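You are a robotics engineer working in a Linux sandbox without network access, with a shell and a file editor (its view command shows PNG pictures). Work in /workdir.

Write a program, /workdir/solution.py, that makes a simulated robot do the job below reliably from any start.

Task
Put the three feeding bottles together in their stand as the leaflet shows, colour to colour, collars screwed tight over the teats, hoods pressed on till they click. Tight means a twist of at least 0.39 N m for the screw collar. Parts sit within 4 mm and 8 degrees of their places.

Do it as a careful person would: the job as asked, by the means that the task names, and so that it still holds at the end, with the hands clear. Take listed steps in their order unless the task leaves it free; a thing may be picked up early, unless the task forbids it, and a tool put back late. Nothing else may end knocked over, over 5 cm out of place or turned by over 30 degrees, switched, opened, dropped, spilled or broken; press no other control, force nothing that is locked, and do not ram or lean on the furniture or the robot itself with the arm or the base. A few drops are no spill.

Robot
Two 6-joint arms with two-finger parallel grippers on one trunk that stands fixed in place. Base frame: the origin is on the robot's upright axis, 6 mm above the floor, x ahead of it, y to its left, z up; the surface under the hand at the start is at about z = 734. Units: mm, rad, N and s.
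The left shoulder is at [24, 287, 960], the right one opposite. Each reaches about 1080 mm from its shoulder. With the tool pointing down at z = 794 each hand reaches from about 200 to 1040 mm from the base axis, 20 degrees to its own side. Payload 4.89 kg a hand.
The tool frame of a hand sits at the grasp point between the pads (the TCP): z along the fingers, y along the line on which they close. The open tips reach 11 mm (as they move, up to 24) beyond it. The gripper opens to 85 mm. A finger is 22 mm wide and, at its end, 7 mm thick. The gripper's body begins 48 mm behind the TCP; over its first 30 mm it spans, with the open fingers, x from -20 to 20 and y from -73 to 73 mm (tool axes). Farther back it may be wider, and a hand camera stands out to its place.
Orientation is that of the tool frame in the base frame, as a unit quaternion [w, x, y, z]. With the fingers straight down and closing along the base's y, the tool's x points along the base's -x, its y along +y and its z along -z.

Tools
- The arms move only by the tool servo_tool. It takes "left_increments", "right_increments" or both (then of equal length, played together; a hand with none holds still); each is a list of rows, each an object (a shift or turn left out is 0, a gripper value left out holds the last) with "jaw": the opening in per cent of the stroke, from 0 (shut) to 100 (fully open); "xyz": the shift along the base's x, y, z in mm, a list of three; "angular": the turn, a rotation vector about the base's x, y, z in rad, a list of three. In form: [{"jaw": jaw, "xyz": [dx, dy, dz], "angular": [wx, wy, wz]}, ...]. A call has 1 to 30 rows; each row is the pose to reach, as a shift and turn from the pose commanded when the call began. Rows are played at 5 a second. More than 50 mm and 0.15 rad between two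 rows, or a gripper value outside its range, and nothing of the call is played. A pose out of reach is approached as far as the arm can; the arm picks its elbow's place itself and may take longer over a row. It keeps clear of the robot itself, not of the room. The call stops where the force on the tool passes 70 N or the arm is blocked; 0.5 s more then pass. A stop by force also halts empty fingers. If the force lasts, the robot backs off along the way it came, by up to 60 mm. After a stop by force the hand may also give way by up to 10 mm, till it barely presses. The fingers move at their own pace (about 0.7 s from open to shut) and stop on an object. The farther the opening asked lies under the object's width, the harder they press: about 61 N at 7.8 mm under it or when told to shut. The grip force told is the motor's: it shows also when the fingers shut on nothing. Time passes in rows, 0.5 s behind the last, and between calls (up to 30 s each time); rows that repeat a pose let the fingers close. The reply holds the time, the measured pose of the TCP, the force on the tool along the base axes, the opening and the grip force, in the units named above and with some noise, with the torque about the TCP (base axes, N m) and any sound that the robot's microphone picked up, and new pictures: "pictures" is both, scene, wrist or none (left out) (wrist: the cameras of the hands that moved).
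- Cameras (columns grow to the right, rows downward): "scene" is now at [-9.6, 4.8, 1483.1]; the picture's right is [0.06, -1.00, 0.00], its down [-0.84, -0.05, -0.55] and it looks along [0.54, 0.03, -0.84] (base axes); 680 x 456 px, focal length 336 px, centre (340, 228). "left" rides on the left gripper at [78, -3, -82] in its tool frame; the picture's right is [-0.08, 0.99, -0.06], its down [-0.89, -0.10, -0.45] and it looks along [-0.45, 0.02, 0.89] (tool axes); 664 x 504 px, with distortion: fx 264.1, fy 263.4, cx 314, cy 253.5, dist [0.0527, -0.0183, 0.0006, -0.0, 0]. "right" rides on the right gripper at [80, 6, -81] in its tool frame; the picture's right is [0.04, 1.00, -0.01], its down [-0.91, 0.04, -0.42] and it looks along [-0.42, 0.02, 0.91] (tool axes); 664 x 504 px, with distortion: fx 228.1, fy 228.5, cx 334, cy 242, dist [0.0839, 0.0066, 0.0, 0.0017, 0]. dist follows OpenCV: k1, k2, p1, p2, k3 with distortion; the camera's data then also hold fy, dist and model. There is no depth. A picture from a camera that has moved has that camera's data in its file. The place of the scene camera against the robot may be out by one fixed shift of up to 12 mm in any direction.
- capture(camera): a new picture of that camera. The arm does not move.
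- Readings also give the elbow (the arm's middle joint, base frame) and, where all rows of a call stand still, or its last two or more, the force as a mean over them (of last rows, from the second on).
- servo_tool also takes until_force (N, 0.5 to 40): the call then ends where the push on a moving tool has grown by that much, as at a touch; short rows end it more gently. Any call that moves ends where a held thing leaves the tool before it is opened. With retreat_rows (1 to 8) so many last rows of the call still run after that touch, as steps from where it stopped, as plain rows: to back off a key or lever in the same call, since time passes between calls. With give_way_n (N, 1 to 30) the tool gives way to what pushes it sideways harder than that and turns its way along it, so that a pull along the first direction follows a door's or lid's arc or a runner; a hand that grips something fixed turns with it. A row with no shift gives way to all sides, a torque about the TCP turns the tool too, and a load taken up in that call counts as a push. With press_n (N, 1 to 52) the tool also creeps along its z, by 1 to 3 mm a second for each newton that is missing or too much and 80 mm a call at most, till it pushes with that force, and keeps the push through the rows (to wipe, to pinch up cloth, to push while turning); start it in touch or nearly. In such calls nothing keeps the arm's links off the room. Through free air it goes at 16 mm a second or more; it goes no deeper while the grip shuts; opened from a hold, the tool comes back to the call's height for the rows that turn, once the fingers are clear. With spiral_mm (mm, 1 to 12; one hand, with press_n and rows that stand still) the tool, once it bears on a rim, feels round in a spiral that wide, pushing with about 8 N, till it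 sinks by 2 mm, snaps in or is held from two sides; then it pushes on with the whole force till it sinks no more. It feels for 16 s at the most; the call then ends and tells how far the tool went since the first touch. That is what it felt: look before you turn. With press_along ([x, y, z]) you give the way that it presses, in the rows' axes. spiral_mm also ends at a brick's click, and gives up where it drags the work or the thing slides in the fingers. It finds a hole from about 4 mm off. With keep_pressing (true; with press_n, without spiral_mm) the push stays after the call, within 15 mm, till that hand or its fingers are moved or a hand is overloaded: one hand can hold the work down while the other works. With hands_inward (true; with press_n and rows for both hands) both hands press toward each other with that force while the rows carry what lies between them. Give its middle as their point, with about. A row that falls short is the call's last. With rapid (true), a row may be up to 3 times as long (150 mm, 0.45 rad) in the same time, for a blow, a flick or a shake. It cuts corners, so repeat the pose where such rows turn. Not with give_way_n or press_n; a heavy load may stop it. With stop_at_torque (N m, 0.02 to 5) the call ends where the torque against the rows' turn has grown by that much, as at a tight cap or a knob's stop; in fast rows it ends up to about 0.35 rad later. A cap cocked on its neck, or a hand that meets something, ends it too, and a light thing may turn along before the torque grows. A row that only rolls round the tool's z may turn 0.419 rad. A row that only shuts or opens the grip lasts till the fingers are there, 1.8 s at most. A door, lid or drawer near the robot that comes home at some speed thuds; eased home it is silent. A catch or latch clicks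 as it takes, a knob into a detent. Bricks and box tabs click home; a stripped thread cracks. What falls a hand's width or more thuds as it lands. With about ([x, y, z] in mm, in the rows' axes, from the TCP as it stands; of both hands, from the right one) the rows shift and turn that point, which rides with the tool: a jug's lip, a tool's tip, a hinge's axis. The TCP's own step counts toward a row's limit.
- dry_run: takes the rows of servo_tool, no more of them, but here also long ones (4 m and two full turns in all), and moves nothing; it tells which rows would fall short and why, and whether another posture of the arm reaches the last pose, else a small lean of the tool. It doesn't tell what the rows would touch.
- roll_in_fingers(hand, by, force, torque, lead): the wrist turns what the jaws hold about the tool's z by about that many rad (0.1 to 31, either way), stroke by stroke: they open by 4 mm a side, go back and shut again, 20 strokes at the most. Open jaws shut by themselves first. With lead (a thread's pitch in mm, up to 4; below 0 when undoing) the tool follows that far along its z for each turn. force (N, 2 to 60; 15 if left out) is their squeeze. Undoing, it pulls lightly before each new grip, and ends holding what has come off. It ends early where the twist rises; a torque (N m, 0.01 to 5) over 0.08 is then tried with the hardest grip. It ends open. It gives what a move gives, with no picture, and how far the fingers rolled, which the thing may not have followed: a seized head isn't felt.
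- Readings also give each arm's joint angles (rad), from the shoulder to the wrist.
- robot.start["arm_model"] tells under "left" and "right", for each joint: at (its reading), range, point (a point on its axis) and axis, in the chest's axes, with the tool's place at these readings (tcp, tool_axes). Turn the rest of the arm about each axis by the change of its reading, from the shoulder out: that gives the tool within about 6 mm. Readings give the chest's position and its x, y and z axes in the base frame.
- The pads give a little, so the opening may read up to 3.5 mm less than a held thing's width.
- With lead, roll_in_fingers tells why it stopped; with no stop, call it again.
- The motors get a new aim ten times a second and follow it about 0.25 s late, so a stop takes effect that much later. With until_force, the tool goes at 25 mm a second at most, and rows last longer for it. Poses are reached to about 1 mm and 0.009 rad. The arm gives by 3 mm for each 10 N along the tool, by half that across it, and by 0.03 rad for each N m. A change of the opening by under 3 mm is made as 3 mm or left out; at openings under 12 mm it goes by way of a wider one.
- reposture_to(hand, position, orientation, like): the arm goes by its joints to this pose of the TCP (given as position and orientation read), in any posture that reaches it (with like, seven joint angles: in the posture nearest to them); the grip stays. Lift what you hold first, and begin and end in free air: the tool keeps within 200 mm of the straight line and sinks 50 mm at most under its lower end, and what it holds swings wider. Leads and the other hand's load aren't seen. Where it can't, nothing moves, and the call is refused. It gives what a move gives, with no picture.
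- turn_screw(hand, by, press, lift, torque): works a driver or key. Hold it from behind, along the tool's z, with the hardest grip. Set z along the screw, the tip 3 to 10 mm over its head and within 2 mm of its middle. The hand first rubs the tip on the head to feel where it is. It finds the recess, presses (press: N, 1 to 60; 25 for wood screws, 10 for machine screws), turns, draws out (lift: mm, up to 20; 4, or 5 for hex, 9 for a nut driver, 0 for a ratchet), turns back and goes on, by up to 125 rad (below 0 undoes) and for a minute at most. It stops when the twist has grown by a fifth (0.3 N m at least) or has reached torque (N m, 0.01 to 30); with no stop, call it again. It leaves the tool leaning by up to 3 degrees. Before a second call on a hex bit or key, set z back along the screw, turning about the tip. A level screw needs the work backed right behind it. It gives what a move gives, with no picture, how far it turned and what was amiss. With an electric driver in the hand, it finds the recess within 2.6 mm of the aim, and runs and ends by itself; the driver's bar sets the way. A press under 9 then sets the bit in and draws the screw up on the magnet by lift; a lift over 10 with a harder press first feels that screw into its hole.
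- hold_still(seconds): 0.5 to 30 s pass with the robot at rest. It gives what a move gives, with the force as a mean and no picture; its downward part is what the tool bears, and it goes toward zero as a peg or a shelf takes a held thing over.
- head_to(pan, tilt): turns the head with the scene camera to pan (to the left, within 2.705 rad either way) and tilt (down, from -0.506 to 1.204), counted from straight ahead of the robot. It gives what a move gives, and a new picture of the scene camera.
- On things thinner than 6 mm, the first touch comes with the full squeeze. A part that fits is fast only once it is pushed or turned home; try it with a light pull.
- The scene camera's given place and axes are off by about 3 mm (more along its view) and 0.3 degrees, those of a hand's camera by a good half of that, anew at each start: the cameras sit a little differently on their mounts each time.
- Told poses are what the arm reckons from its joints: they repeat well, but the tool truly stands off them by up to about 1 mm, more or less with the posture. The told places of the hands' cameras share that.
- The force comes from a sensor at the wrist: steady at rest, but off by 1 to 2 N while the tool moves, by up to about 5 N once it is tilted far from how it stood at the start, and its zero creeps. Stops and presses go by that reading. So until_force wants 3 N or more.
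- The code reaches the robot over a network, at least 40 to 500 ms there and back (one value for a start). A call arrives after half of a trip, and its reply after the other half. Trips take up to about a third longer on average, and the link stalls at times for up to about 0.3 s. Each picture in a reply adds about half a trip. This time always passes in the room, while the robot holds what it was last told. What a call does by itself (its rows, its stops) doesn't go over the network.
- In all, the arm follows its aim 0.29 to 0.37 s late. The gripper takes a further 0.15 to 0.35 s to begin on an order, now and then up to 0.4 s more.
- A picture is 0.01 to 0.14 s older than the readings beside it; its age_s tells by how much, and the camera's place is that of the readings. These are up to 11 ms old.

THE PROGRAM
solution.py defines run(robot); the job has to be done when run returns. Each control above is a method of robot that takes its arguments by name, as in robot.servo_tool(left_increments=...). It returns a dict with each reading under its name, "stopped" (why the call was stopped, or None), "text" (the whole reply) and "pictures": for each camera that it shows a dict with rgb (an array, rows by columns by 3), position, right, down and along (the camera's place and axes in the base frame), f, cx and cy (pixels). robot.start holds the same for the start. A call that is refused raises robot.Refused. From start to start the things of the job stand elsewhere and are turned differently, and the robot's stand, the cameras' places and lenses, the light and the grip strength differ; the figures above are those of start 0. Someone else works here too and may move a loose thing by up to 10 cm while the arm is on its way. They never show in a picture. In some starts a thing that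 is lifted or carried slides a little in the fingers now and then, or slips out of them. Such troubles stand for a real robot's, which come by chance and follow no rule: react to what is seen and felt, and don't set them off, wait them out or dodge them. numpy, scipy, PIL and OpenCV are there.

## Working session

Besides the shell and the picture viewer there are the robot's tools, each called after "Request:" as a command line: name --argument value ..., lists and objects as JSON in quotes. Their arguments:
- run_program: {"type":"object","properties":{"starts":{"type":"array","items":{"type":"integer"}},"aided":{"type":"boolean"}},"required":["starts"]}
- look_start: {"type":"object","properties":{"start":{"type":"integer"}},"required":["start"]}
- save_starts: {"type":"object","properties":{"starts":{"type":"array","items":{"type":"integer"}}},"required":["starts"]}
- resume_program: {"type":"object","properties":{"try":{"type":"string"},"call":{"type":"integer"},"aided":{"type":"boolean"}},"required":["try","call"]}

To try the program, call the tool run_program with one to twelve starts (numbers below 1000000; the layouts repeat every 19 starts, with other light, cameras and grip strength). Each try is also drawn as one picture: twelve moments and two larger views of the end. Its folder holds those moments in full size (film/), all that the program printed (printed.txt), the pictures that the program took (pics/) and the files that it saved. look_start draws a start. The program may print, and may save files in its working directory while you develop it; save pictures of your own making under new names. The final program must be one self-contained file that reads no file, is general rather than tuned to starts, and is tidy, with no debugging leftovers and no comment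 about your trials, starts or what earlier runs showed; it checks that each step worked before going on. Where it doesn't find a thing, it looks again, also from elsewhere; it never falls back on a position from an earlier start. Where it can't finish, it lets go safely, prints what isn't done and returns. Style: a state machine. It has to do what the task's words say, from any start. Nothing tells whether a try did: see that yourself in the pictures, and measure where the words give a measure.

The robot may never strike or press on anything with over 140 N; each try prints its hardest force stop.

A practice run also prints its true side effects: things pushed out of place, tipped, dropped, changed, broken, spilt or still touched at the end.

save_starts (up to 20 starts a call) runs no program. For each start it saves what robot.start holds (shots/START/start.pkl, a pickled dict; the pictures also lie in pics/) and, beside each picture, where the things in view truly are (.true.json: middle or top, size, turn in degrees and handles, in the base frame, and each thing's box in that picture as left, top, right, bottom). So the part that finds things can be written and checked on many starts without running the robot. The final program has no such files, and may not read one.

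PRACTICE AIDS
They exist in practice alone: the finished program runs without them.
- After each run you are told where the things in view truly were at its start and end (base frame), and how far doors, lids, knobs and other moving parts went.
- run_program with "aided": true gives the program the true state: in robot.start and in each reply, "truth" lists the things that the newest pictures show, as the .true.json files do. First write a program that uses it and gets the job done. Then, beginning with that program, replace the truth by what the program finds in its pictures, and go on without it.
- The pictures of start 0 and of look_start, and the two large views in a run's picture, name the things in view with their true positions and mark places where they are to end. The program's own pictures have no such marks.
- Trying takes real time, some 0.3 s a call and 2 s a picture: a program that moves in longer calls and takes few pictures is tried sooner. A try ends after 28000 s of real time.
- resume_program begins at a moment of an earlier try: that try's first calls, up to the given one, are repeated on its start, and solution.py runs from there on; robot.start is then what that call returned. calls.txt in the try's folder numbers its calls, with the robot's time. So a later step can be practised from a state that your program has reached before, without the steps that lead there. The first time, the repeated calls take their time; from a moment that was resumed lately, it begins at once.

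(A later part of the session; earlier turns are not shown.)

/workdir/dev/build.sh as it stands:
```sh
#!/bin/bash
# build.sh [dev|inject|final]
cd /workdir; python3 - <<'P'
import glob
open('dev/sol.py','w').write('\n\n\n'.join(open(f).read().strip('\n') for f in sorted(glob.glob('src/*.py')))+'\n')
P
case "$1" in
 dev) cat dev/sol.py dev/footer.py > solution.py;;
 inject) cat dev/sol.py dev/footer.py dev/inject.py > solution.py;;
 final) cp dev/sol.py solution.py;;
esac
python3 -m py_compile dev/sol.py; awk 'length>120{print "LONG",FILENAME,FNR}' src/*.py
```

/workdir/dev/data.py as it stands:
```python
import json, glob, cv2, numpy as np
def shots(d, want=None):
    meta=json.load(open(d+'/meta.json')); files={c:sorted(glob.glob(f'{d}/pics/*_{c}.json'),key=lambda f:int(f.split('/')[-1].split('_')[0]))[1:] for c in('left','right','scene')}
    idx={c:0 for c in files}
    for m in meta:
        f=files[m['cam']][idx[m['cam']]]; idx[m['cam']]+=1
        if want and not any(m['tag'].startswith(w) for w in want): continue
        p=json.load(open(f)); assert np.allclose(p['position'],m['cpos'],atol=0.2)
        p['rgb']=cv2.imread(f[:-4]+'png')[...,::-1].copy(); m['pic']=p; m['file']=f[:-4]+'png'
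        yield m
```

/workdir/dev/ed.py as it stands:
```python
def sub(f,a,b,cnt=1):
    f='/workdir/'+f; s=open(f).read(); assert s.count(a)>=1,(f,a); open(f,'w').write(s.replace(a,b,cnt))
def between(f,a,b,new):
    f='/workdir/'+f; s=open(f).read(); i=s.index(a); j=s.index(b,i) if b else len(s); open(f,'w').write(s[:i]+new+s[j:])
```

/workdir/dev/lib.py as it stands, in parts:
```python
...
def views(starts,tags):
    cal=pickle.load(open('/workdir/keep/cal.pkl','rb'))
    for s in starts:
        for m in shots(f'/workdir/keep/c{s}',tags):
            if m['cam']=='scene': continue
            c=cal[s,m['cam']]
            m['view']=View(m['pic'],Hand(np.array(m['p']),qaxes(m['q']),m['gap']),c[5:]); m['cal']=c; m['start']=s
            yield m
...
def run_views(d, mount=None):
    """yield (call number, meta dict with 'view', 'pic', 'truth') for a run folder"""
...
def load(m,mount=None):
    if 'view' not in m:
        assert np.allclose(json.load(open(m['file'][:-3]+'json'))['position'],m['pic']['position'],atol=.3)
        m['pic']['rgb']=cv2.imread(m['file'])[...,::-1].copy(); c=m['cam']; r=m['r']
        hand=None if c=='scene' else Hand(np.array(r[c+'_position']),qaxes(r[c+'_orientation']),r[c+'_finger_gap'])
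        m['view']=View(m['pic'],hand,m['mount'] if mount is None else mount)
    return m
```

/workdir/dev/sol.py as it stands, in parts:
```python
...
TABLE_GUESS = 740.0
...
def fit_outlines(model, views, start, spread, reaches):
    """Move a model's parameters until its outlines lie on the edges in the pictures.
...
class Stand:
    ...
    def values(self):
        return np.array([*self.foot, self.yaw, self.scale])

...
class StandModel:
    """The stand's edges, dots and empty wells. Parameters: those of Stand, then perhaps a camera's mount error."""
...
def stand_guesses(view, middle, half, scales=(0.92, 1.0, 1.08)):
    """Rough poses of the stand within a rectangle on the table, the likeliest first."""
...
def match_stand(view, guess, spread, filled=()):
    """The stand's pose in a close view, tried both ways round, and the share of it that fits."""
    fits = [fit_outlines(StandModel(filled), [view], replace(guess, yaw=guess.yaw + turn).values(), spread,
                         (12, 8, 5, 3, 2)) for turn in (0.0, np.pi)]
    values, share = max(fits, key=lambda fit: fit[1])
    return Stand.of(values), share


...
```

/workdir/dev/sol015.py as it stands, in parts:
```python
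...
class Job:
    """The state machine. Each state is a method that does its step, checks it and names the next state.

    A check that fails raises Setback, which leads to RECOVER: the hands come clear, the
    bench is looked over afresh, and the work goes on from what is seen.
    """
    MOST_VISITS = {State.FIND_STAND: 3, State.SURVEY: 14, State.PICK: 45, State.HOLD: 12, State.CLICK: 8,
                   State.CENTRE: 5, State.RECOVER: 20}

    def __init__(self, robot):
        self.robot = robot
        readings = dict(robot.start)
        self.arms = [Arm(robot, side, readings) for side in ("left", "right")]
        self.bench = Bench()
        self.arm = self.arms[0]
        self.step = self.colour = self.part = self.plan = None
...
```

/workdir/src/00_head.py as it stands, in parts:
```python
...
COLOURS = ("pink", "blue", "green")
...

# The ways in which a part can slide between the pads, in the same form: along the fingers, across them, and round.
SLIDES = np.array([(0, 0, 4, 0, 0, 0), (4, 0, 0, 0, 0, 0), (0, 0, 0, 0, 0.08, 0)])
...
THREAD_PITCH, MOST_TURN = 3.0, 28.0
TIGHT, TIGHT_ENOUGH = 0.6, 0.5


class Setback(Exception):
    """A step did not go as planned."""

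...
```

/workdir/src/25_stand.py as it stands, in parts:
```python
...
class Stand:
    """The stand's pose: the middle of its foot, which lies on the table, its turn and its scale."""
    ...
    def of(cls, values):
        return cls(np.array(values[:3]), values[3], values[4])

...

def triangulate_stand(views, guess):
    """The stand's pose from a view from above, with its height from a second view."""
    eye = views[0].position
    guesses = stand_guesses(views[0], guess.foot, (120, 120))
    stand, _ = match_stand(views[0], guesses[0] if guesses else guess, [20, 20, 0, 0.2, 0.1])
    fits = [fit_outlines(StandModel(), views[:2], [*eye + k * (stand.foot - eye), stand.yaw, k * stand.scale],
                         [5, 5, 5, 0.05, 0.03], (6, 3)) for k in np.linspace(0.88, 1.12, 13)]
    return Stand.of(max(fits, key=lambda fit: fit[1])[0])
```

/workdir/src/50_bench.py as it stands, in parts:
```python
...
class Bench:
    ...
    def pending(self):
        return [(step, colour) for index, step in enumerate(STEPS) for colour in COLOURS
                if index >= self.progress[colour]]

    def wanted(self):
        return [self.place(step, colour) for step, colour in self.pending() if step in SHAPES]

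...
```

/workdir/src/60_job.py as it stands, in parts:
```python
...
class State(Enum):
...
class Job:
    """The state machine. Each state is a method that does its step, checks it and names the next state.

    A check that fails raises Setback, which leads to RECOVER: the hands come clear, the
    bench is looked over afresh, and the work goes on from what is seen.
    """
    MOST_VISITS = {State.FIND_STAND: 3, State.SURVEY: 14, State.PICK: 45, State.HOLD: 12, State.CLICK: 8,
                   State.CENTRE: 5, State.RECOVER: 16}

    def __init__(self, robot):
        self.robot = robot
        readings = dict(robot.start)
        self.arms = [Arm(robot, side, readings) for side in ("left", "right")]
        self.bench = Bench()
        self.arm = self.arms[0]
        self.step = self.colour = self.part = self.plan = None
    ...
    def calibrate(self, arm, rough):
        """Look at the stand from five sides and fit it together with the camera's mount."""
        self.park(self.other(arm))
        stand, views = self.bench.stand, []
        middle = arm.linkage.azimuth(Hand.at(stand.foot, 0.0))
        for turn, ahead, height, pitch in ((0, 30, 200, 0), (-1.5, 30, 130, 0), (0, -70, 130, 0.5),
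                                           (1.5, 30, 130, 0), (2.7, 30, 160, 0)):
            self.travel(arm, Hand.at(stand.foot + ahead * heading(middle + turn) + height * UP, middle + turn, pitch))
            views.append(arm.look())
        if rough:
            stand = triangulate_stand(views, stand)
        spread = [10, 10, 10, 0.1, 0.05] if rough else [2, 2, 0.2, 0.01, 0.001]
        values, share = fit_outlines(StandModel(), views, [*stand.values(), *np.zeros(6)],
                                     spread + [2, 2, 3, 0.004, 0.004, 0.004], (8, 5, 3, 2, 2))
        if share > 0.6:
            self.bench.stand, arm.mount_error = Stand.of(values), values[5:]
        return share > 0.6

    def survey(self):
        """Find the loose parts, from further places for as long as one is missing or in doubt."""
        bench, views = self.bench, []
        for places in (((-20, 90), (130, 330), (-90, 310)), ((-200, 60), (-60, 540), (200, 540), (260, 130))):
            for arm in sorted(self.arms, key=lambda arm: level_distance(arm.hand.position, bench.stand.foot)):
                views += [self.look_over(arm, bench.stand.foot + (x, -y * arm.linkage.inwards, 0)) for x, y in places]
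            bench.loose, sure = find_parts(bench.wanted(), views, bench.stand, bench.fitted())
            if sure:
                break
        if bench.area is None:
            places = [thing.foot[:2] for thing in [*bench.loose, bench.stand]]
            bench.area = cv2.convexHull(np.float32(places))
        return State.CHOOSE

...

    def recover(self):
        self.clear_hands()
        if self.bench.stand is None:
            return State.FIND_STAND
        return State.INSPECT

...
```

View /workdir/pics/v1.png

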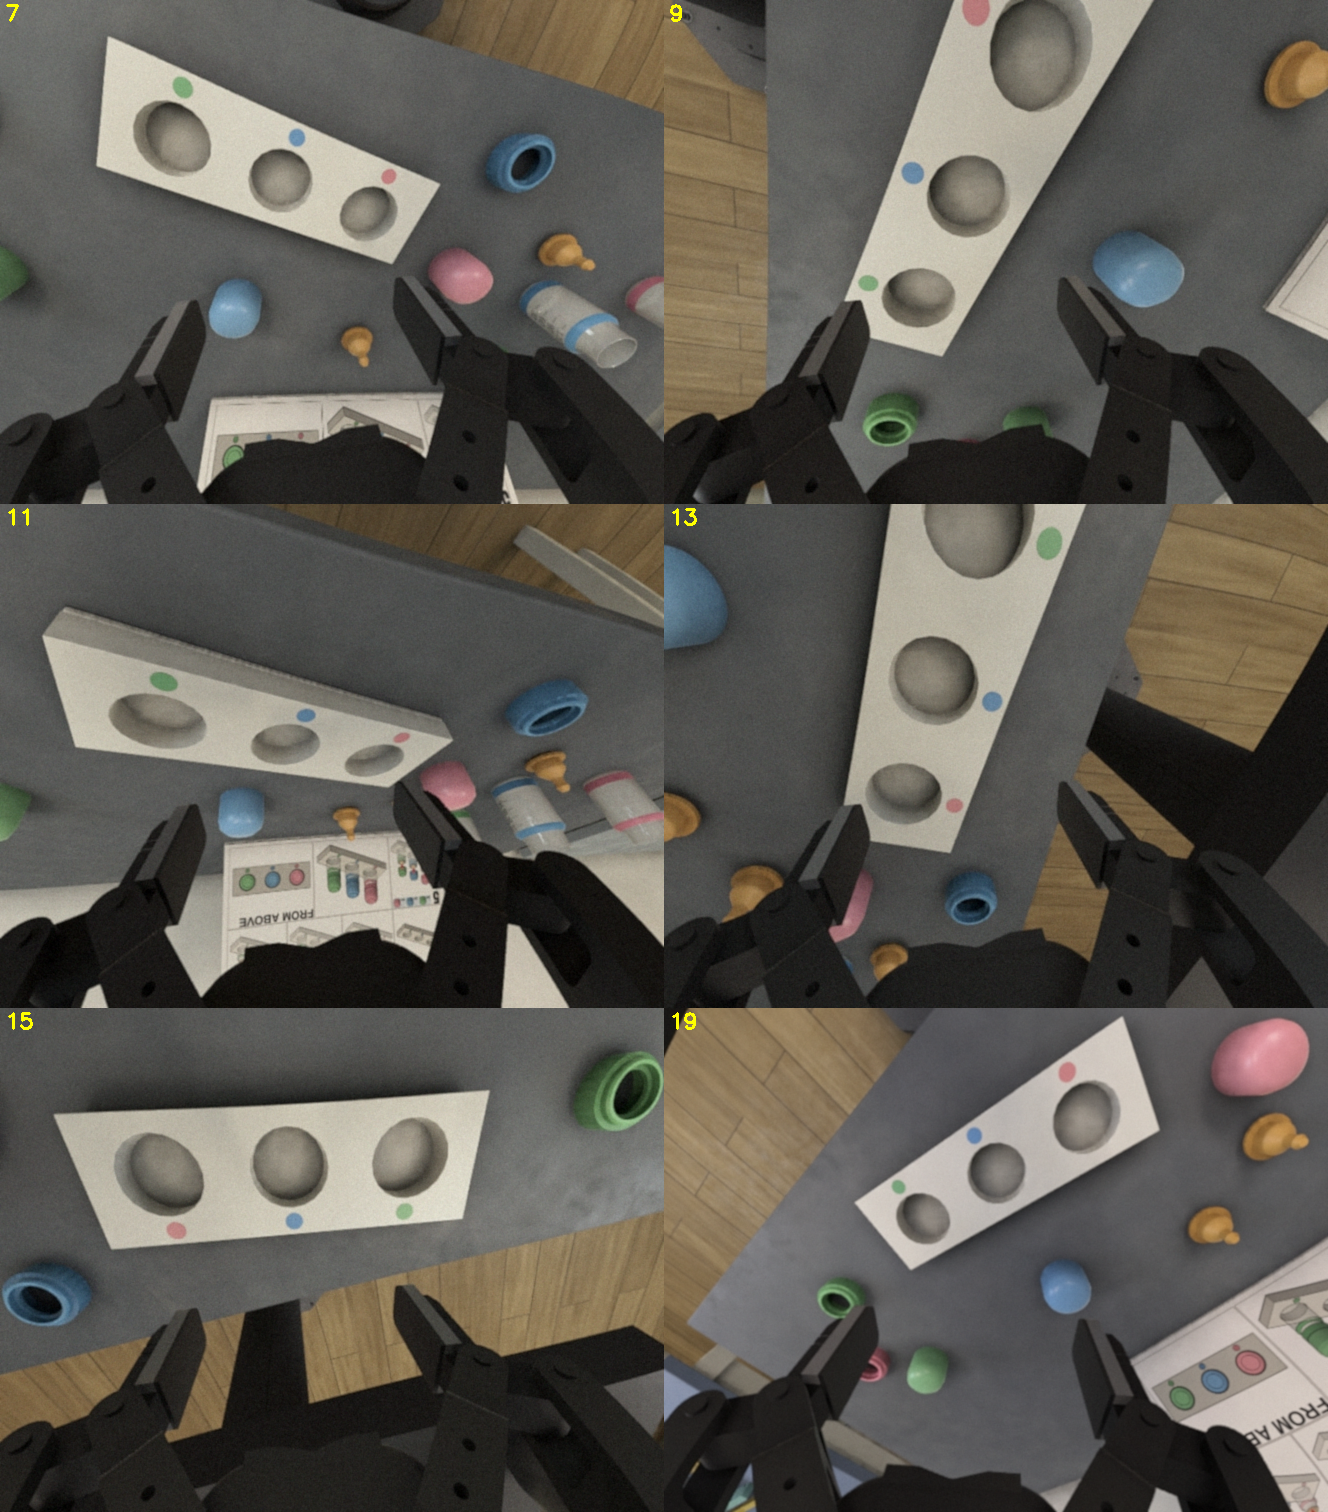

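```bash
cd /workdir/dev; cat > t42.py <<'E'
from lib import *
MS=[2,2,3,.004,.004,.004]
def per_view(views,values): return np.array([fit_outlines(StandModel(),[v],values,[.01]+[0]*10,(2,))[1] for v in views])
for d in sorted(glob.glob('/workdir/runs/02[1-4]_*'))[int(sys.argv[1])::2]:
    try: V=run_views(d)
    except Exception as e: continue
    ms=list(V.values())
    if len(ms)<11 or ms[0]['cam']!='scene': continue
    scene=load(ms[0],np.zeros(6))['view']; views=[load(m,np.zeros(6))['view'] for m in ms[1:6]]; v2=[load(m,np.zeros(6))['view'] for m in ms[6:11]]
    g=stand_guesses(scene,np.array([620.,0,TABLE_GUESS]),(360,500))[0]
    for vs in (views,v2):
        t=time.time()
        gs=stand_guesses(vs[0],g.foot,(120,120)); st,sh=match_stand(vs[0],gs[0],[20,20,0,.2,.1]); eye=vs[0].position; o=[]
        for k in np.linspace(.88,1.12,7):
            v,sh=fit_outlines(StandModel(),vs,[*eye+k*(st.foot-eye),st.yaw,k*st.scale,*np.zeros(6)],[10,10,10,.1,.05]+MS,(14,10,8,5,3,2,2)); o.append((per_view(vs,v).min(),v))
        b=max(o,key=first)
        print(d[-8:],' '.join(f'{v[2]:.1f}/{s:.2f}' for s,v in o),b[1][4:8],round(time.time()-t,1),flush=True)
E
(python3 t42.py 0 > /tmp/a.txt & python3 t42.py 1 > /tmp/b.txt; wait); cat /tmp/a.txt /tmp/b.txt
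```

```text
start205 764.9/0.21 764.9/0.21 734.2/0.91 734.2/0.91 734.2/0.91 734.2/0.91 734.2/0.91 [ 0.93  0.97 -0.46  0.6 ] 3.8
start205 768.5/0.20 768.5/0.20 735.0/0.87 735.0/0.87 735.0/0.87 735.0/0.86 735.0/0.87 [0.92 0.74 0.78 0.02] 3.7
start249 770.9/0.18 770.9/0.18 735.8/0.79 735.7/0.79 735.7/0.79 735.7/0.79 735.7/0.79 [ 0.94  1.17 -0.17  2.18] 3.7
start249 769.6/0.17 736.7/0.86 736.7/0.86 736.6/0.86 736.6/0.85 736.6/0.85 736.6/0.85 [ 0.95 -2.31  0.52 -0.64] 3.8
start292 775.0/0.12 743.5/0.85 743.5/0.85 743.5/0.85 743.5/0.84 743.5/0.84 743.5/0.84 [ 1.05  0.45  0.69 -1.15] 3.7
start292 746.6/0.42 743.8/0.86 743.8/0.86 743.8/0.86 743.8/0.84 743.8/0.86 743.8/0.86 [ 1.06  1.52 -0.04  0.35] 3.9
start326 778.3/0.19 744.1/0.93 744.1/0.93 744.1/0.93 744.1/0.93 744.1/0.93 744.0/0.93 [1.05 0.82 1.02 0.36] 3.7
start326 743.5/0.96 743.5/0.96 743.5/0.96 743.5/0.96 743.5/0.96 743.5/0.96 743.5/0.96 [ 1.05  0.46 -0.47  0.91] 3.9
start369 782.6/0.17 745.3/0.95 745.3/0.95 745.3/0.94 745.2/0.93 745.2/0.92 745.2/0.91 [ 0.97  1.14 -0.59  1.68] 4.1
start369 778.2/0.18 744.6/0.94 744.6/0.94 744.6/0.94 744.6/0.93 744.6/0.93 744.5/0.93 [ 0.97 -1.82  0.96  0.28] 3.9
start249 771.2/0.18 771.2/0.18 736.4/0.79 736.4/0.79 736.4/0.79 736.3/0.79 736.3/0.79 [0.94 1.14 0.49 0.91] 3.8
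start249 769.2/0.17 736.9/0.86 736.9/0.86 736.9/0.86 736.9/0.87 736.9/0.86 736.8/0.86 [ 0.95 -2.49  0.55 -0.57] 4.0
start271 773.7/0.04 773.5/0.03 733.9/0.83 733.9/0.83 733.9/0.83 733.9/0.83 733.9/0.83 [ 1.07 -0.26  0.74  1.5 ] 4.0
start271 766.8/0.18 734.2/0.93 734.2/0.93 734.2/0.93 734.2/0.93 734.2/0.93 734.2/0.93 [1.07 0.83 1.12 3.51] 3.9
start412 761.5/0.02 769.9/0.18 733.8/0.91 733.8/0.91 733.7/0.91 733.7/0.91 733.7/0.90 [ 1.02 -1.07  2.25  6.64] 3.8
start412 732.4/0.85 732.3/0.83 732.3/0.84 732.3/0.84 732.3/0.84 732.3/0.84 732.3/0.82 [ 1.02 -0.65 -0.29  0.44] 3.7
start414 769.0/0.14 768.9/0.14 733.9/0.83 733.9/0.83 733.9/0.83 733.9/0.83 733.9/0.83 [ 0.92 -0.84  2.03  4.33] 3.7
start414 766.7/0.19 766.6/0.19 733.9/0.88 733.9/0.88 733.9/0.88 733.9/0.87 733.9/0.87 [ 0.92  1.39 -1.07  0.36] 3.9
start416 782.4/0.18 782.3/0.18 741.9/0.78 741.9/0.78 741.9/0.78 741.9/0.78 741.9/0.78 [ 1.04  1.12  0.43 -0.  ] 3.7
start416 773.6/0.18 773.6/0.18 741.6/0.78 741.6/0.78 741.6/0.78 741.6/0.78 741.6/0.78 [ 1.04  1.46  0.03 -2.41] 3.8
start418 734.0/0.93 734.0/0.93 734.0/0.93 734.0/0.93 734.0/0.93 734.0/0.93 734.0/0.93 [ 1.01 -0.08 -0.21 -1.51] 4.0
start418 764.1/0.15 763.9/0.14 733.0/0.95 733.0/0.95 733.0/0.95 733.0/0.95 733.0/0.95 [ 1.01  1.76  1.71 -1.45] 3.8
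start421 783.6/0.22 744.5/0.80 744.5/0.80 744.5/0.79 744.5/0.79 744.5/0.79 744.5/0.79 [ 1.05  0.84 -0.47  1.02] 3.9
start421 745.0/0.93 745.0/0.93 745.0/0.93 745.0/0.93 745.0/0.93 745.0/0.93 745.0/0.93 [ 1.05 -0.43  0.7   0.84] 3.8
start426 744.2/0.82 744.2/0.82 744.2/0.82 744.1/0.82 744.1/0.81 744.1/0.81 744.1/0.81 [ 0.97 -0.62 -1.17 -0.75] 3.7
start426 744.2/0.88 744.2/0.87 744.2/0.86 744.2/0.86 744.2/0.86 744.2/0.85 744.2/0.85 [ 0.97 -0.17  0.55  0.3 ] 3.9
start232 773.1/0.20 773.1/0.20 737.7/0.78 737.7/0.78 737.6/0.78 737.6/0.78 737.6/0.78 [ 0.98 -0.01  1.71  0.31] 3.7
start232 738.2/0.77 772.3/0.19 738.2/0.77 738.2/0.77 738.2/0.77 738.1/0.77 738.1/0.77 [ 0.98 -0.34  2.46 -3.39] 3.8
start271 773.4/0.07 773.0/0.02 734.6/0.82 734.6/0.82 734.6/0.82 734.6/0.82 734.6/0.82 [ 1.07 -0.21  1.65 -0.14] 3.9
start271 766.2/0.19 734.1/0.94 734.1/0.94 734.1/0.94 734.1/0.94 734.1/0.94 734.1/0.94 [1.07 0.78 1.08 3.15] 3.7
start304 734.0/0.96 734.0/0.96 734.0/0.95 734.0/0.95 734.0/0.94 734.0/0.94 734.0/0.94 [1.02 0.1  1.37 1.27] 3.8
start304 762.8/0.17 762.7/0.17 733.2/0.93 733.2/0.93 733.2/0.93 733.2/0.92 733.2/0.93 [ 1.01  2.62 -0.89 -0.26] 3.9
start348 767.6/0.17 767.6/0.17 733.8/0.83 733.8/0.83 733.8/0.82 733.8/0.83 733.8/0.83 [ 0.97 -1.48 -1.04 -3.34] 3.8
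start348 768.5/0.18 768.5/0.18 733.8/0.80 733.8/0.80 733.8/0.80 733.8/0.79 733.7/0.79 [ 0.97  2.86 -0.43 -0.5 ] 3.9
start391 773.2/0.18 743.6/0.84 743.6/0.84 743.6/0.84 743.6/0.84 743.6/0.84 743.6/0.84 [ 0.93 -0.67  0.47  2.26] 4.1
start391 742.6/0.97 742.6/0.97 742.6/0.97 742.6/0.97 742.6/0.97 742.6/0.97 742.6/0.97 [0.93 3.56 0.18 0.03] 3.9
_start23 773.9/0.20 773.9/0.20 736.1/0.81 736.1/0.81 736.1/0.81 736.1/0.81 736.1/0.81 [0.97 0.28 0.04 3.38] 3.9
_start23 772.8/0.21 772.8/0.21 737.4/0.84 737.4/0.84 737.4/0.84 737.3/0.84 737.3/0.84 [ 0.98 -0.92  0.67 -1.34] 4.1
_start25 765.9/0.19 765.9/0.19 733.4/0.81 733.4/0.81 733.4/0.81 733.4/0.81 733.4/0.81 [ 0.96  1.06  0.95 -1.45] 3.9
_start25 767.7/0.19 767.7/0.19 733.1/0.82 733.1/0.82 733.1/0.82 733.1/0.82 733.1/0.82 [0.97 0.23 1.03 1.98] 3.9
start391 773.3/0.18 743.9/0.84 743.9/0.84 743.9/0.84 743.9/0.84 743.9/0.84 743.9/0.84 [ 0.93 -0.96  0.52  1.43] 3.9
start391 742.6/0.98 742.6/0.98 742.6/0.98 742.6/0.98 742.6/0.98 742.6/0.98 742.6/0.98 [ 0.92  3.92 -0.38  0.43] 3.8
start413 781.2/0.19 744.4/0.82 744.4/0.82 744.4/0.82 744.4/0.82 744.4/0.82 744.4/0.82 [ 1.    0.52 -0.36 -3.29] 3.7
start413 782.8/0.20 744.7/0.84 744.6/0.84 744.6/0.84 744.6/0.84 744.6/0.84 744.6/0.84 [ 1.   -0.36  0.9   3.48] 3.8
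start415 738.5/0.93 738.5/0.93 738.5/0.93 738.5/0.93 738.5/0.93 738.5/0.93 738.5/0.93 [ 0.96 -0.41  0.69 -0.82] 3.7
start415 737.8/0.87 737.8/0.87 737.8/0.87 737.9/0.87 737.9/0.87 737.9/0.87 737.9/0.87 [ 0.97  2.77  0.83 -1.05] 3.8
start417 729.9/0.80 767.7/0.19 729.9/0.80 729.9/0.80 729.8/0.80 729.8/0.80 729.8/0.80 [ 1.04  1.24 -1.95 -2.43] 3.8
start417 759.8/0.19 759.7/0.19 729.8/0.96 729.8/0.96 729.8/0.96 729.8/0.96 729.8/0.96 [ 1.05 -1.85 -0.87  3.18] 3.8
start419 785.8/0.21 746.6/0.79 746.6/0.80 746.6/0.80 746.6/0.79 746.6/0.79 746.6/0.79 [1.02 0.05 0.09 0.64] 3.8
start419 775.1/0.17 745.1/0.91 745.1/0.91 745.1/0.91 745.1/0.91 745.1/0.91 745.1/0.91 [ 1.01  0.94 -0.16 -1.33] 3.8
start425 776.0/0.11 743.4/0.94 743.4/0.94 743.4/0.94 743.4/0.94 743.4/0.94 743.3/0.94 [ 1.06 -0.44  0.14  2.33] 3.7
start425 779.2/0.15 743.4/0.92 743.4/0.92 743.4/0.92 743.4/0.91 743.4/0.91 743.4/0.91 [ 1.05  1.16  0.71 -0.36] 3.8
start427 774.4/0.19 744.0/0.80 744.0/0.81 744.0/0.80 744.0/0.80 744.0/0.80 744.0/0.79 [ 1.02 -0.84  1.56 -1.74] 3.8
start427 784.6/0.23 745.6/0.91 745.6/0.91 745.6/0.89 745.6/0.90 745.6/0.89 745.5/0.88 [1.02 2.15 0.01 2.37] 3.8
```

```bash
cd /workdir; for s in 412 414 425 421; do echo == $s; grep -v '    \. ' runs/024_start$s/log.txt | grep  "SETBACK\|pose .* bottle\|pose green hood\|found green hood" | cut -c1-170 | head -20; done; cat dev/ed.py; grep -h "TWIST" runs/02[34]*/log.txt | awk '{print $4}' | sort | head -5;  grep -h "inhand" runs/02[34]*/log.txt | python3 -c "
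import sys,re
for l in sys.stdin:
    m=re.search(r'array\(\[(.*?)\]\), .pitch (.*?).,',l)
    if not m: print(l.strip()); continue
    v=[float(x) for x in m[1].split(',')]
    if abs(v[0])>1.8 or abs(v[1])>1.5 or abs(v[2])>3.5 or abs(float(m[2]))>3: print(l.strip())
"; grep -H "lowered" runs/02[34]*/log.txt | grep False; grep -c "spiral" runs/02[34]*/log.txt | tr '\n' ' '; grep -H "slid True\|== CENTRE\|== MAKE\|== SET_DOWN" runs/02[34]*/log.txt
```

```text
== 412
40 t112 found green hood [578.5 382.7 757.2] tilt 0.0  0.94
46 t150 pose green bottle [451.8 101.4 782. ] tilt 0.0  0.95
64 t193 pose blue bottle [745.9  66.6 782. ] tilt 0.0  0.96
67 t201 !! SETBACK the fingers missed the bottle
90 t257 found green hood [578.6 383.  757.2] tilt 0.0  0.93
107 t323 found green hood [578.4 382.9 757.2] tilt 0.0  0.93
112 t364 pose pink bottle [610.1 455.5 782. ] tilt 0.0  0.99
130 t407 pose blue bottle [711.4 148.  782. ] tilt 0.0  0.97
484 t1398 pose green hood [578.2 383.1 757.2] tilt 0.0  0.91
== 414
40 t92 found green hood [518.7 -40.9 755.3] tilt 0.0  0.96
57 t153 found green hood [519.  -41.  755.3] tilt 0.0  0.95
63 t198 pose pink bottle [627.3 104.7 777.8] tilt 0.0  0.99
66 t204 !! SETBACK the fingers missed the bottle
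89 t249 found green hood [518.8 -40.7 755.3] tilt 0.0  0.96
106 t307 found green hood [519.1 -40.9 755.3] tilt 0.0  0.95
111 t346 pose green bottle [438.2 406.4 777.8] tilt 0.0  0.98
129 t382 pose pink bottle [613.9 176.  777.8] tilt 0.0  0.99
147 t418 pose blue bottle [449.  243.7 777.8] tilt 0.0  0.99
513 t1302 pose green hood [519.5 -41.7 755.3] tilt 0.0  0.98
== 425
40 t86 found green hood [ 336.4 -365.   768. ] tilt 0.0  0.91
45 t122 pose pink bottle [557.2 323.3 793.7] tilt 0.0  0.98
63 t154 pose blue bottle [597.7 194.2 793.7] tilt 0.0  0.99
81 t187 !! SETBACK the green bottle is not where it was
103 t226 found green hood [ 336.4 -365.3  768. ] tilt 0.0  0.91
108 t255 pose green bottle [643.4  97.5 793.7] tilt 0.0  0.98
461 t1058 pose green hood [ 335.7 -365.   768. ] tilt 0.0  0.96
== 421
40 t95 found green hood [514.5 169.9 769. ] tilt 0.0  0.97
46 t124 pose green bottle [684.9  69.9 794.5] tilt 0.0  0.99
64 t162 pose pink bottle [475.1 310.2 794.5] tilt 0.0  0.99
82 t202 pose blue bottle [650.8 335.  794.5] tilt 0.0  1.00
410 t1005 !! SETBACK the green hood is not where it was
432 t1053 found green hood [579.6  94.2 769. ] tilt 0.0  0.96
437 t1072 pose green hood [579.9  95.  769. ] tilt 0.0  1.00
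def sub(f,a,b,cnt=1):
    f='/workdir/'+f; s=open(f).read(); assert s.count(a)>=1,(f,a); open(f,'w').write(s.replace(a,b,cnt))
def between(f,a,b,new):
    f='/workdir/'+f; s=open(f).read(); i=s.index(a); j=s.index(b,i) if b else len(s); open(f,'w').write(s[:i]+new+s[j:])
0.50
0.51
0.53
0.54
0.56
90 t214 inhand (array([-1.4,  0.1, -0.4]), 'pitch 11.0', '', '0.99')
550 t1266 inhand (array([ 0. ,  0.3, -0. ]), 'pitch 6.2', '', '0.61')
222 t524 inhand (array([ 0.8,  0.3, -4.1]), 'pitch -10.7', '', '0.91')
214 t477 inhand (array([ 0.4,  0.5, -6. ]), 'pitch 0.8', '', '0.79')
475 t1242 inhand (array([-0. ,  0.2, -4.4]), 'pitch -0.0', '', '0.74')
runs/024_start413/log.txt:210 t471 lowered False [-0.5 -0.5  6.7] 
runs/023_start23/log.txt:2 runs/023_start249/log.txt:0 runs/023_start25/log.txt:0 runs/023_start271/log.txt:0 runs/023_start391/log.txt:1 runs/024_start412/log.txt:1 runs/024_start413/log.txt:2 runs/024_start414/log.txt:2 runs/024_start415/log.txt:1 runs/024_start416/log.txt:0 runs/024_start417/log.txt:0 runs/024_start418/log.txt:1 runs/024_start419/log.txt:0 runs/024_start421/log.txt:1 runs/024_start425/log.txt:1 runs/024_start426/log.txt:1 runs/024_start427/log.txt:0 runs/023_start391/log.txt:172 t415 == SET_DOWN bottle blue left
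runs/023_start391/log.txt:190 t455 == SET_DOWN bottle blue left
runs/024_start415/log.txt:540 t1157 == CENTRE click green left
runs/024_start416/log.txt:690 t2296 == SET_DOWN bottle pink left
runs/024_start421/log.txt:149 t334 slid True 0.77 
runs/024_start421/log.txt:154 t342 slid True 0.76 
runs/024_start426/log.txt:520 t1330 == CENTRE click blue right
```

```bash
cd /workdir/dev; python3 - <<'E'
from ed import *
between('src/25_stand.py','def triangulate_stand',None,'''def stands_along_sight(view, guess):
    """Poses of the stand, nearer and smaller or farther and larger, that all look alike in a view from above."""
    eye = view.position
    guesses = stand_guesses(view, guess.foot, (120, 120))
    stand, _ = match_stand(view, guesses[0] if guesses else guess, [20, 20, 0, 0.2, 0.1])
    return [Stand(eye + k * (stand.foot - eye), stand.yaw, k * stand.scale) for k in np.linspace(0.88, 1.12, 7)]


def fit_mount(views, guess, spread):
    """Fit the stand and the error of a camera's mount. Returns the share that fits in the worst view, and both."""
    values, _ = fit_outlines(StandModel(), views, [*guess.values(), *np.zeros(6)], [*spread, *MOUNT_ERROR],
                             (14, 10, 8, 5, 3, 2, 2))
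    least = min(fit_outlines(StandModel(), [view], values, 0.01 * np.eye(len(values))[0], (2,))[1] for view in views)
    return least, Stand.of(values), values[5:]
''')
between('src/60_job.py','        if rough:\n            stand = triangulate','    def survey','''        guesses = stands_along_sight(views[0], stand) if rough else [stand]
        spread = [10, 10, 10, 0.1, 0.05] if rough else [2, 2, 0.2, 0.01, 0.001]
        share, stand, mount_error = max((fit_mount(views, guess, spread) for guess in guesses), key=first)
        if share > 0.5:
            self.bench.stand, arm.mount_error = stand, mount_error
        return share > 0.5

''')
sub('src/00_head.py','# The ways in which a part can slide','''# About how far a hand's camera sits off its told place, in the same form.
MOUNT_ERROR = (2, 2, 3, 0.004, 0.004, 0.004)

# The ways in which a part can slide''')
E
cd ..; grep -n "pending()\|wanted()\|COLOURS" src/*.py
```

```text
src/00_head.py:23:COLOURS = ("pink", "blue", "green")
src/50_bench.py:12:        self.progress = dict.fromkeys(COLOURS, 0)
src/50_bench.py:24:    def fitted(self, colours=COLOURS):
src/50_bench.py:28:        return [colour for colour in COLOURS if self.progress[colour]]
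src/50_bench.py:31:        return [(step, colour) for index, step in enumerate(STEPS) for colour in COLOURS
src/50_bench.py:35:        return [self.place(step, colour) for step, colour in self.pending() if step in SHAPES]
src/60_job.py:162:            bench.loose, sure = find_parts(bench.wanted(), views, bench.stand, bench.fitted())
src/60_job.py:176:        for colour in COLOURS:
src/60_job.py:183:        if bench.pending():
src/60_job.py:184:            return State.SURVEY if bench.wanted() else State.CHOOSE
src/60_job.py:222:        if not bench.pending():
src/60_job.py:224:        self.step, self.colour = bench.pending()[0]
src/60_job.py:229:                for step, colour in bench.pending() if step == self.step for place in [bench.place(step, colour)]
src/60_job.py:512:        left = self.bench.pending()
```

```bash
cd /workdir/dev; python3 - <<'E'
from ed import *
sub('src/50_bench.py','''        self.progress = dict.fromkeys(COLOURS, 0)
''','''        self.progress = dict.fromkeys(COLOURS, 0)
        self.setbacks = Counter()
''')
sub('src/50_bench.py','''    def wanted(self):''','''    def workable(self):
        """The pending steps, but for those of a bottle at which one has failed time and again."""
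        stuck = {colour for step, colour in self.pending() if self.setbacks[step, colour] >= MOST_SETBACKS}
        return [(step, colour) for step, colour in self.pending() if colour not in stuck]

    def wanted(self):''')
sub('src/00_head.py','''TIGHT, TIGHT_ENOUGH = 0.6, 0.5
''','''TIGHT, TIGHT_ENOUGH = 0.6, 0.5

# How often a step may fail before its bottle is left and the others are finished.
MOST_SETBACKS = 8
''')
sub('src/60_job.py','''        if bench.pending():
            return State.SURVEY''','''        if bench.workable():
            return State.SURVEY''')
sub('src/60_job.py','''        if not bench.pending():
            return State.INSPECT
        self.step, self.colour = bench.pending()[0]''','''        if not bench.workable():
            return State.INSPECT
        self.step, self.colour = bench.workable()[0]''')
sub('src/60_job.py','for step, colour in bench.pending() if step == self.step','for step, colour in bench.workable() if step == self.step')
sub('src/60_job.py','''    def recover(self):
''','''    def recover(self):
        self.bench.setbacks[self.step, self.colour] += 1
''')
sub('src/60_job.py','State.SURVEY: 14, State.PICK: 45, State.HOLD: 12, State.CLICK: 8,','State.SURVEY: 20, State.PICK: 45, State.HOLD: 16, State.CLICK: 14,')
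sub('src/60_job.py','State.RECOVER: 16','State.RECOVER: 20')
E
cd ..; bash dev/build.sh dev
```

```text
(no output)
```

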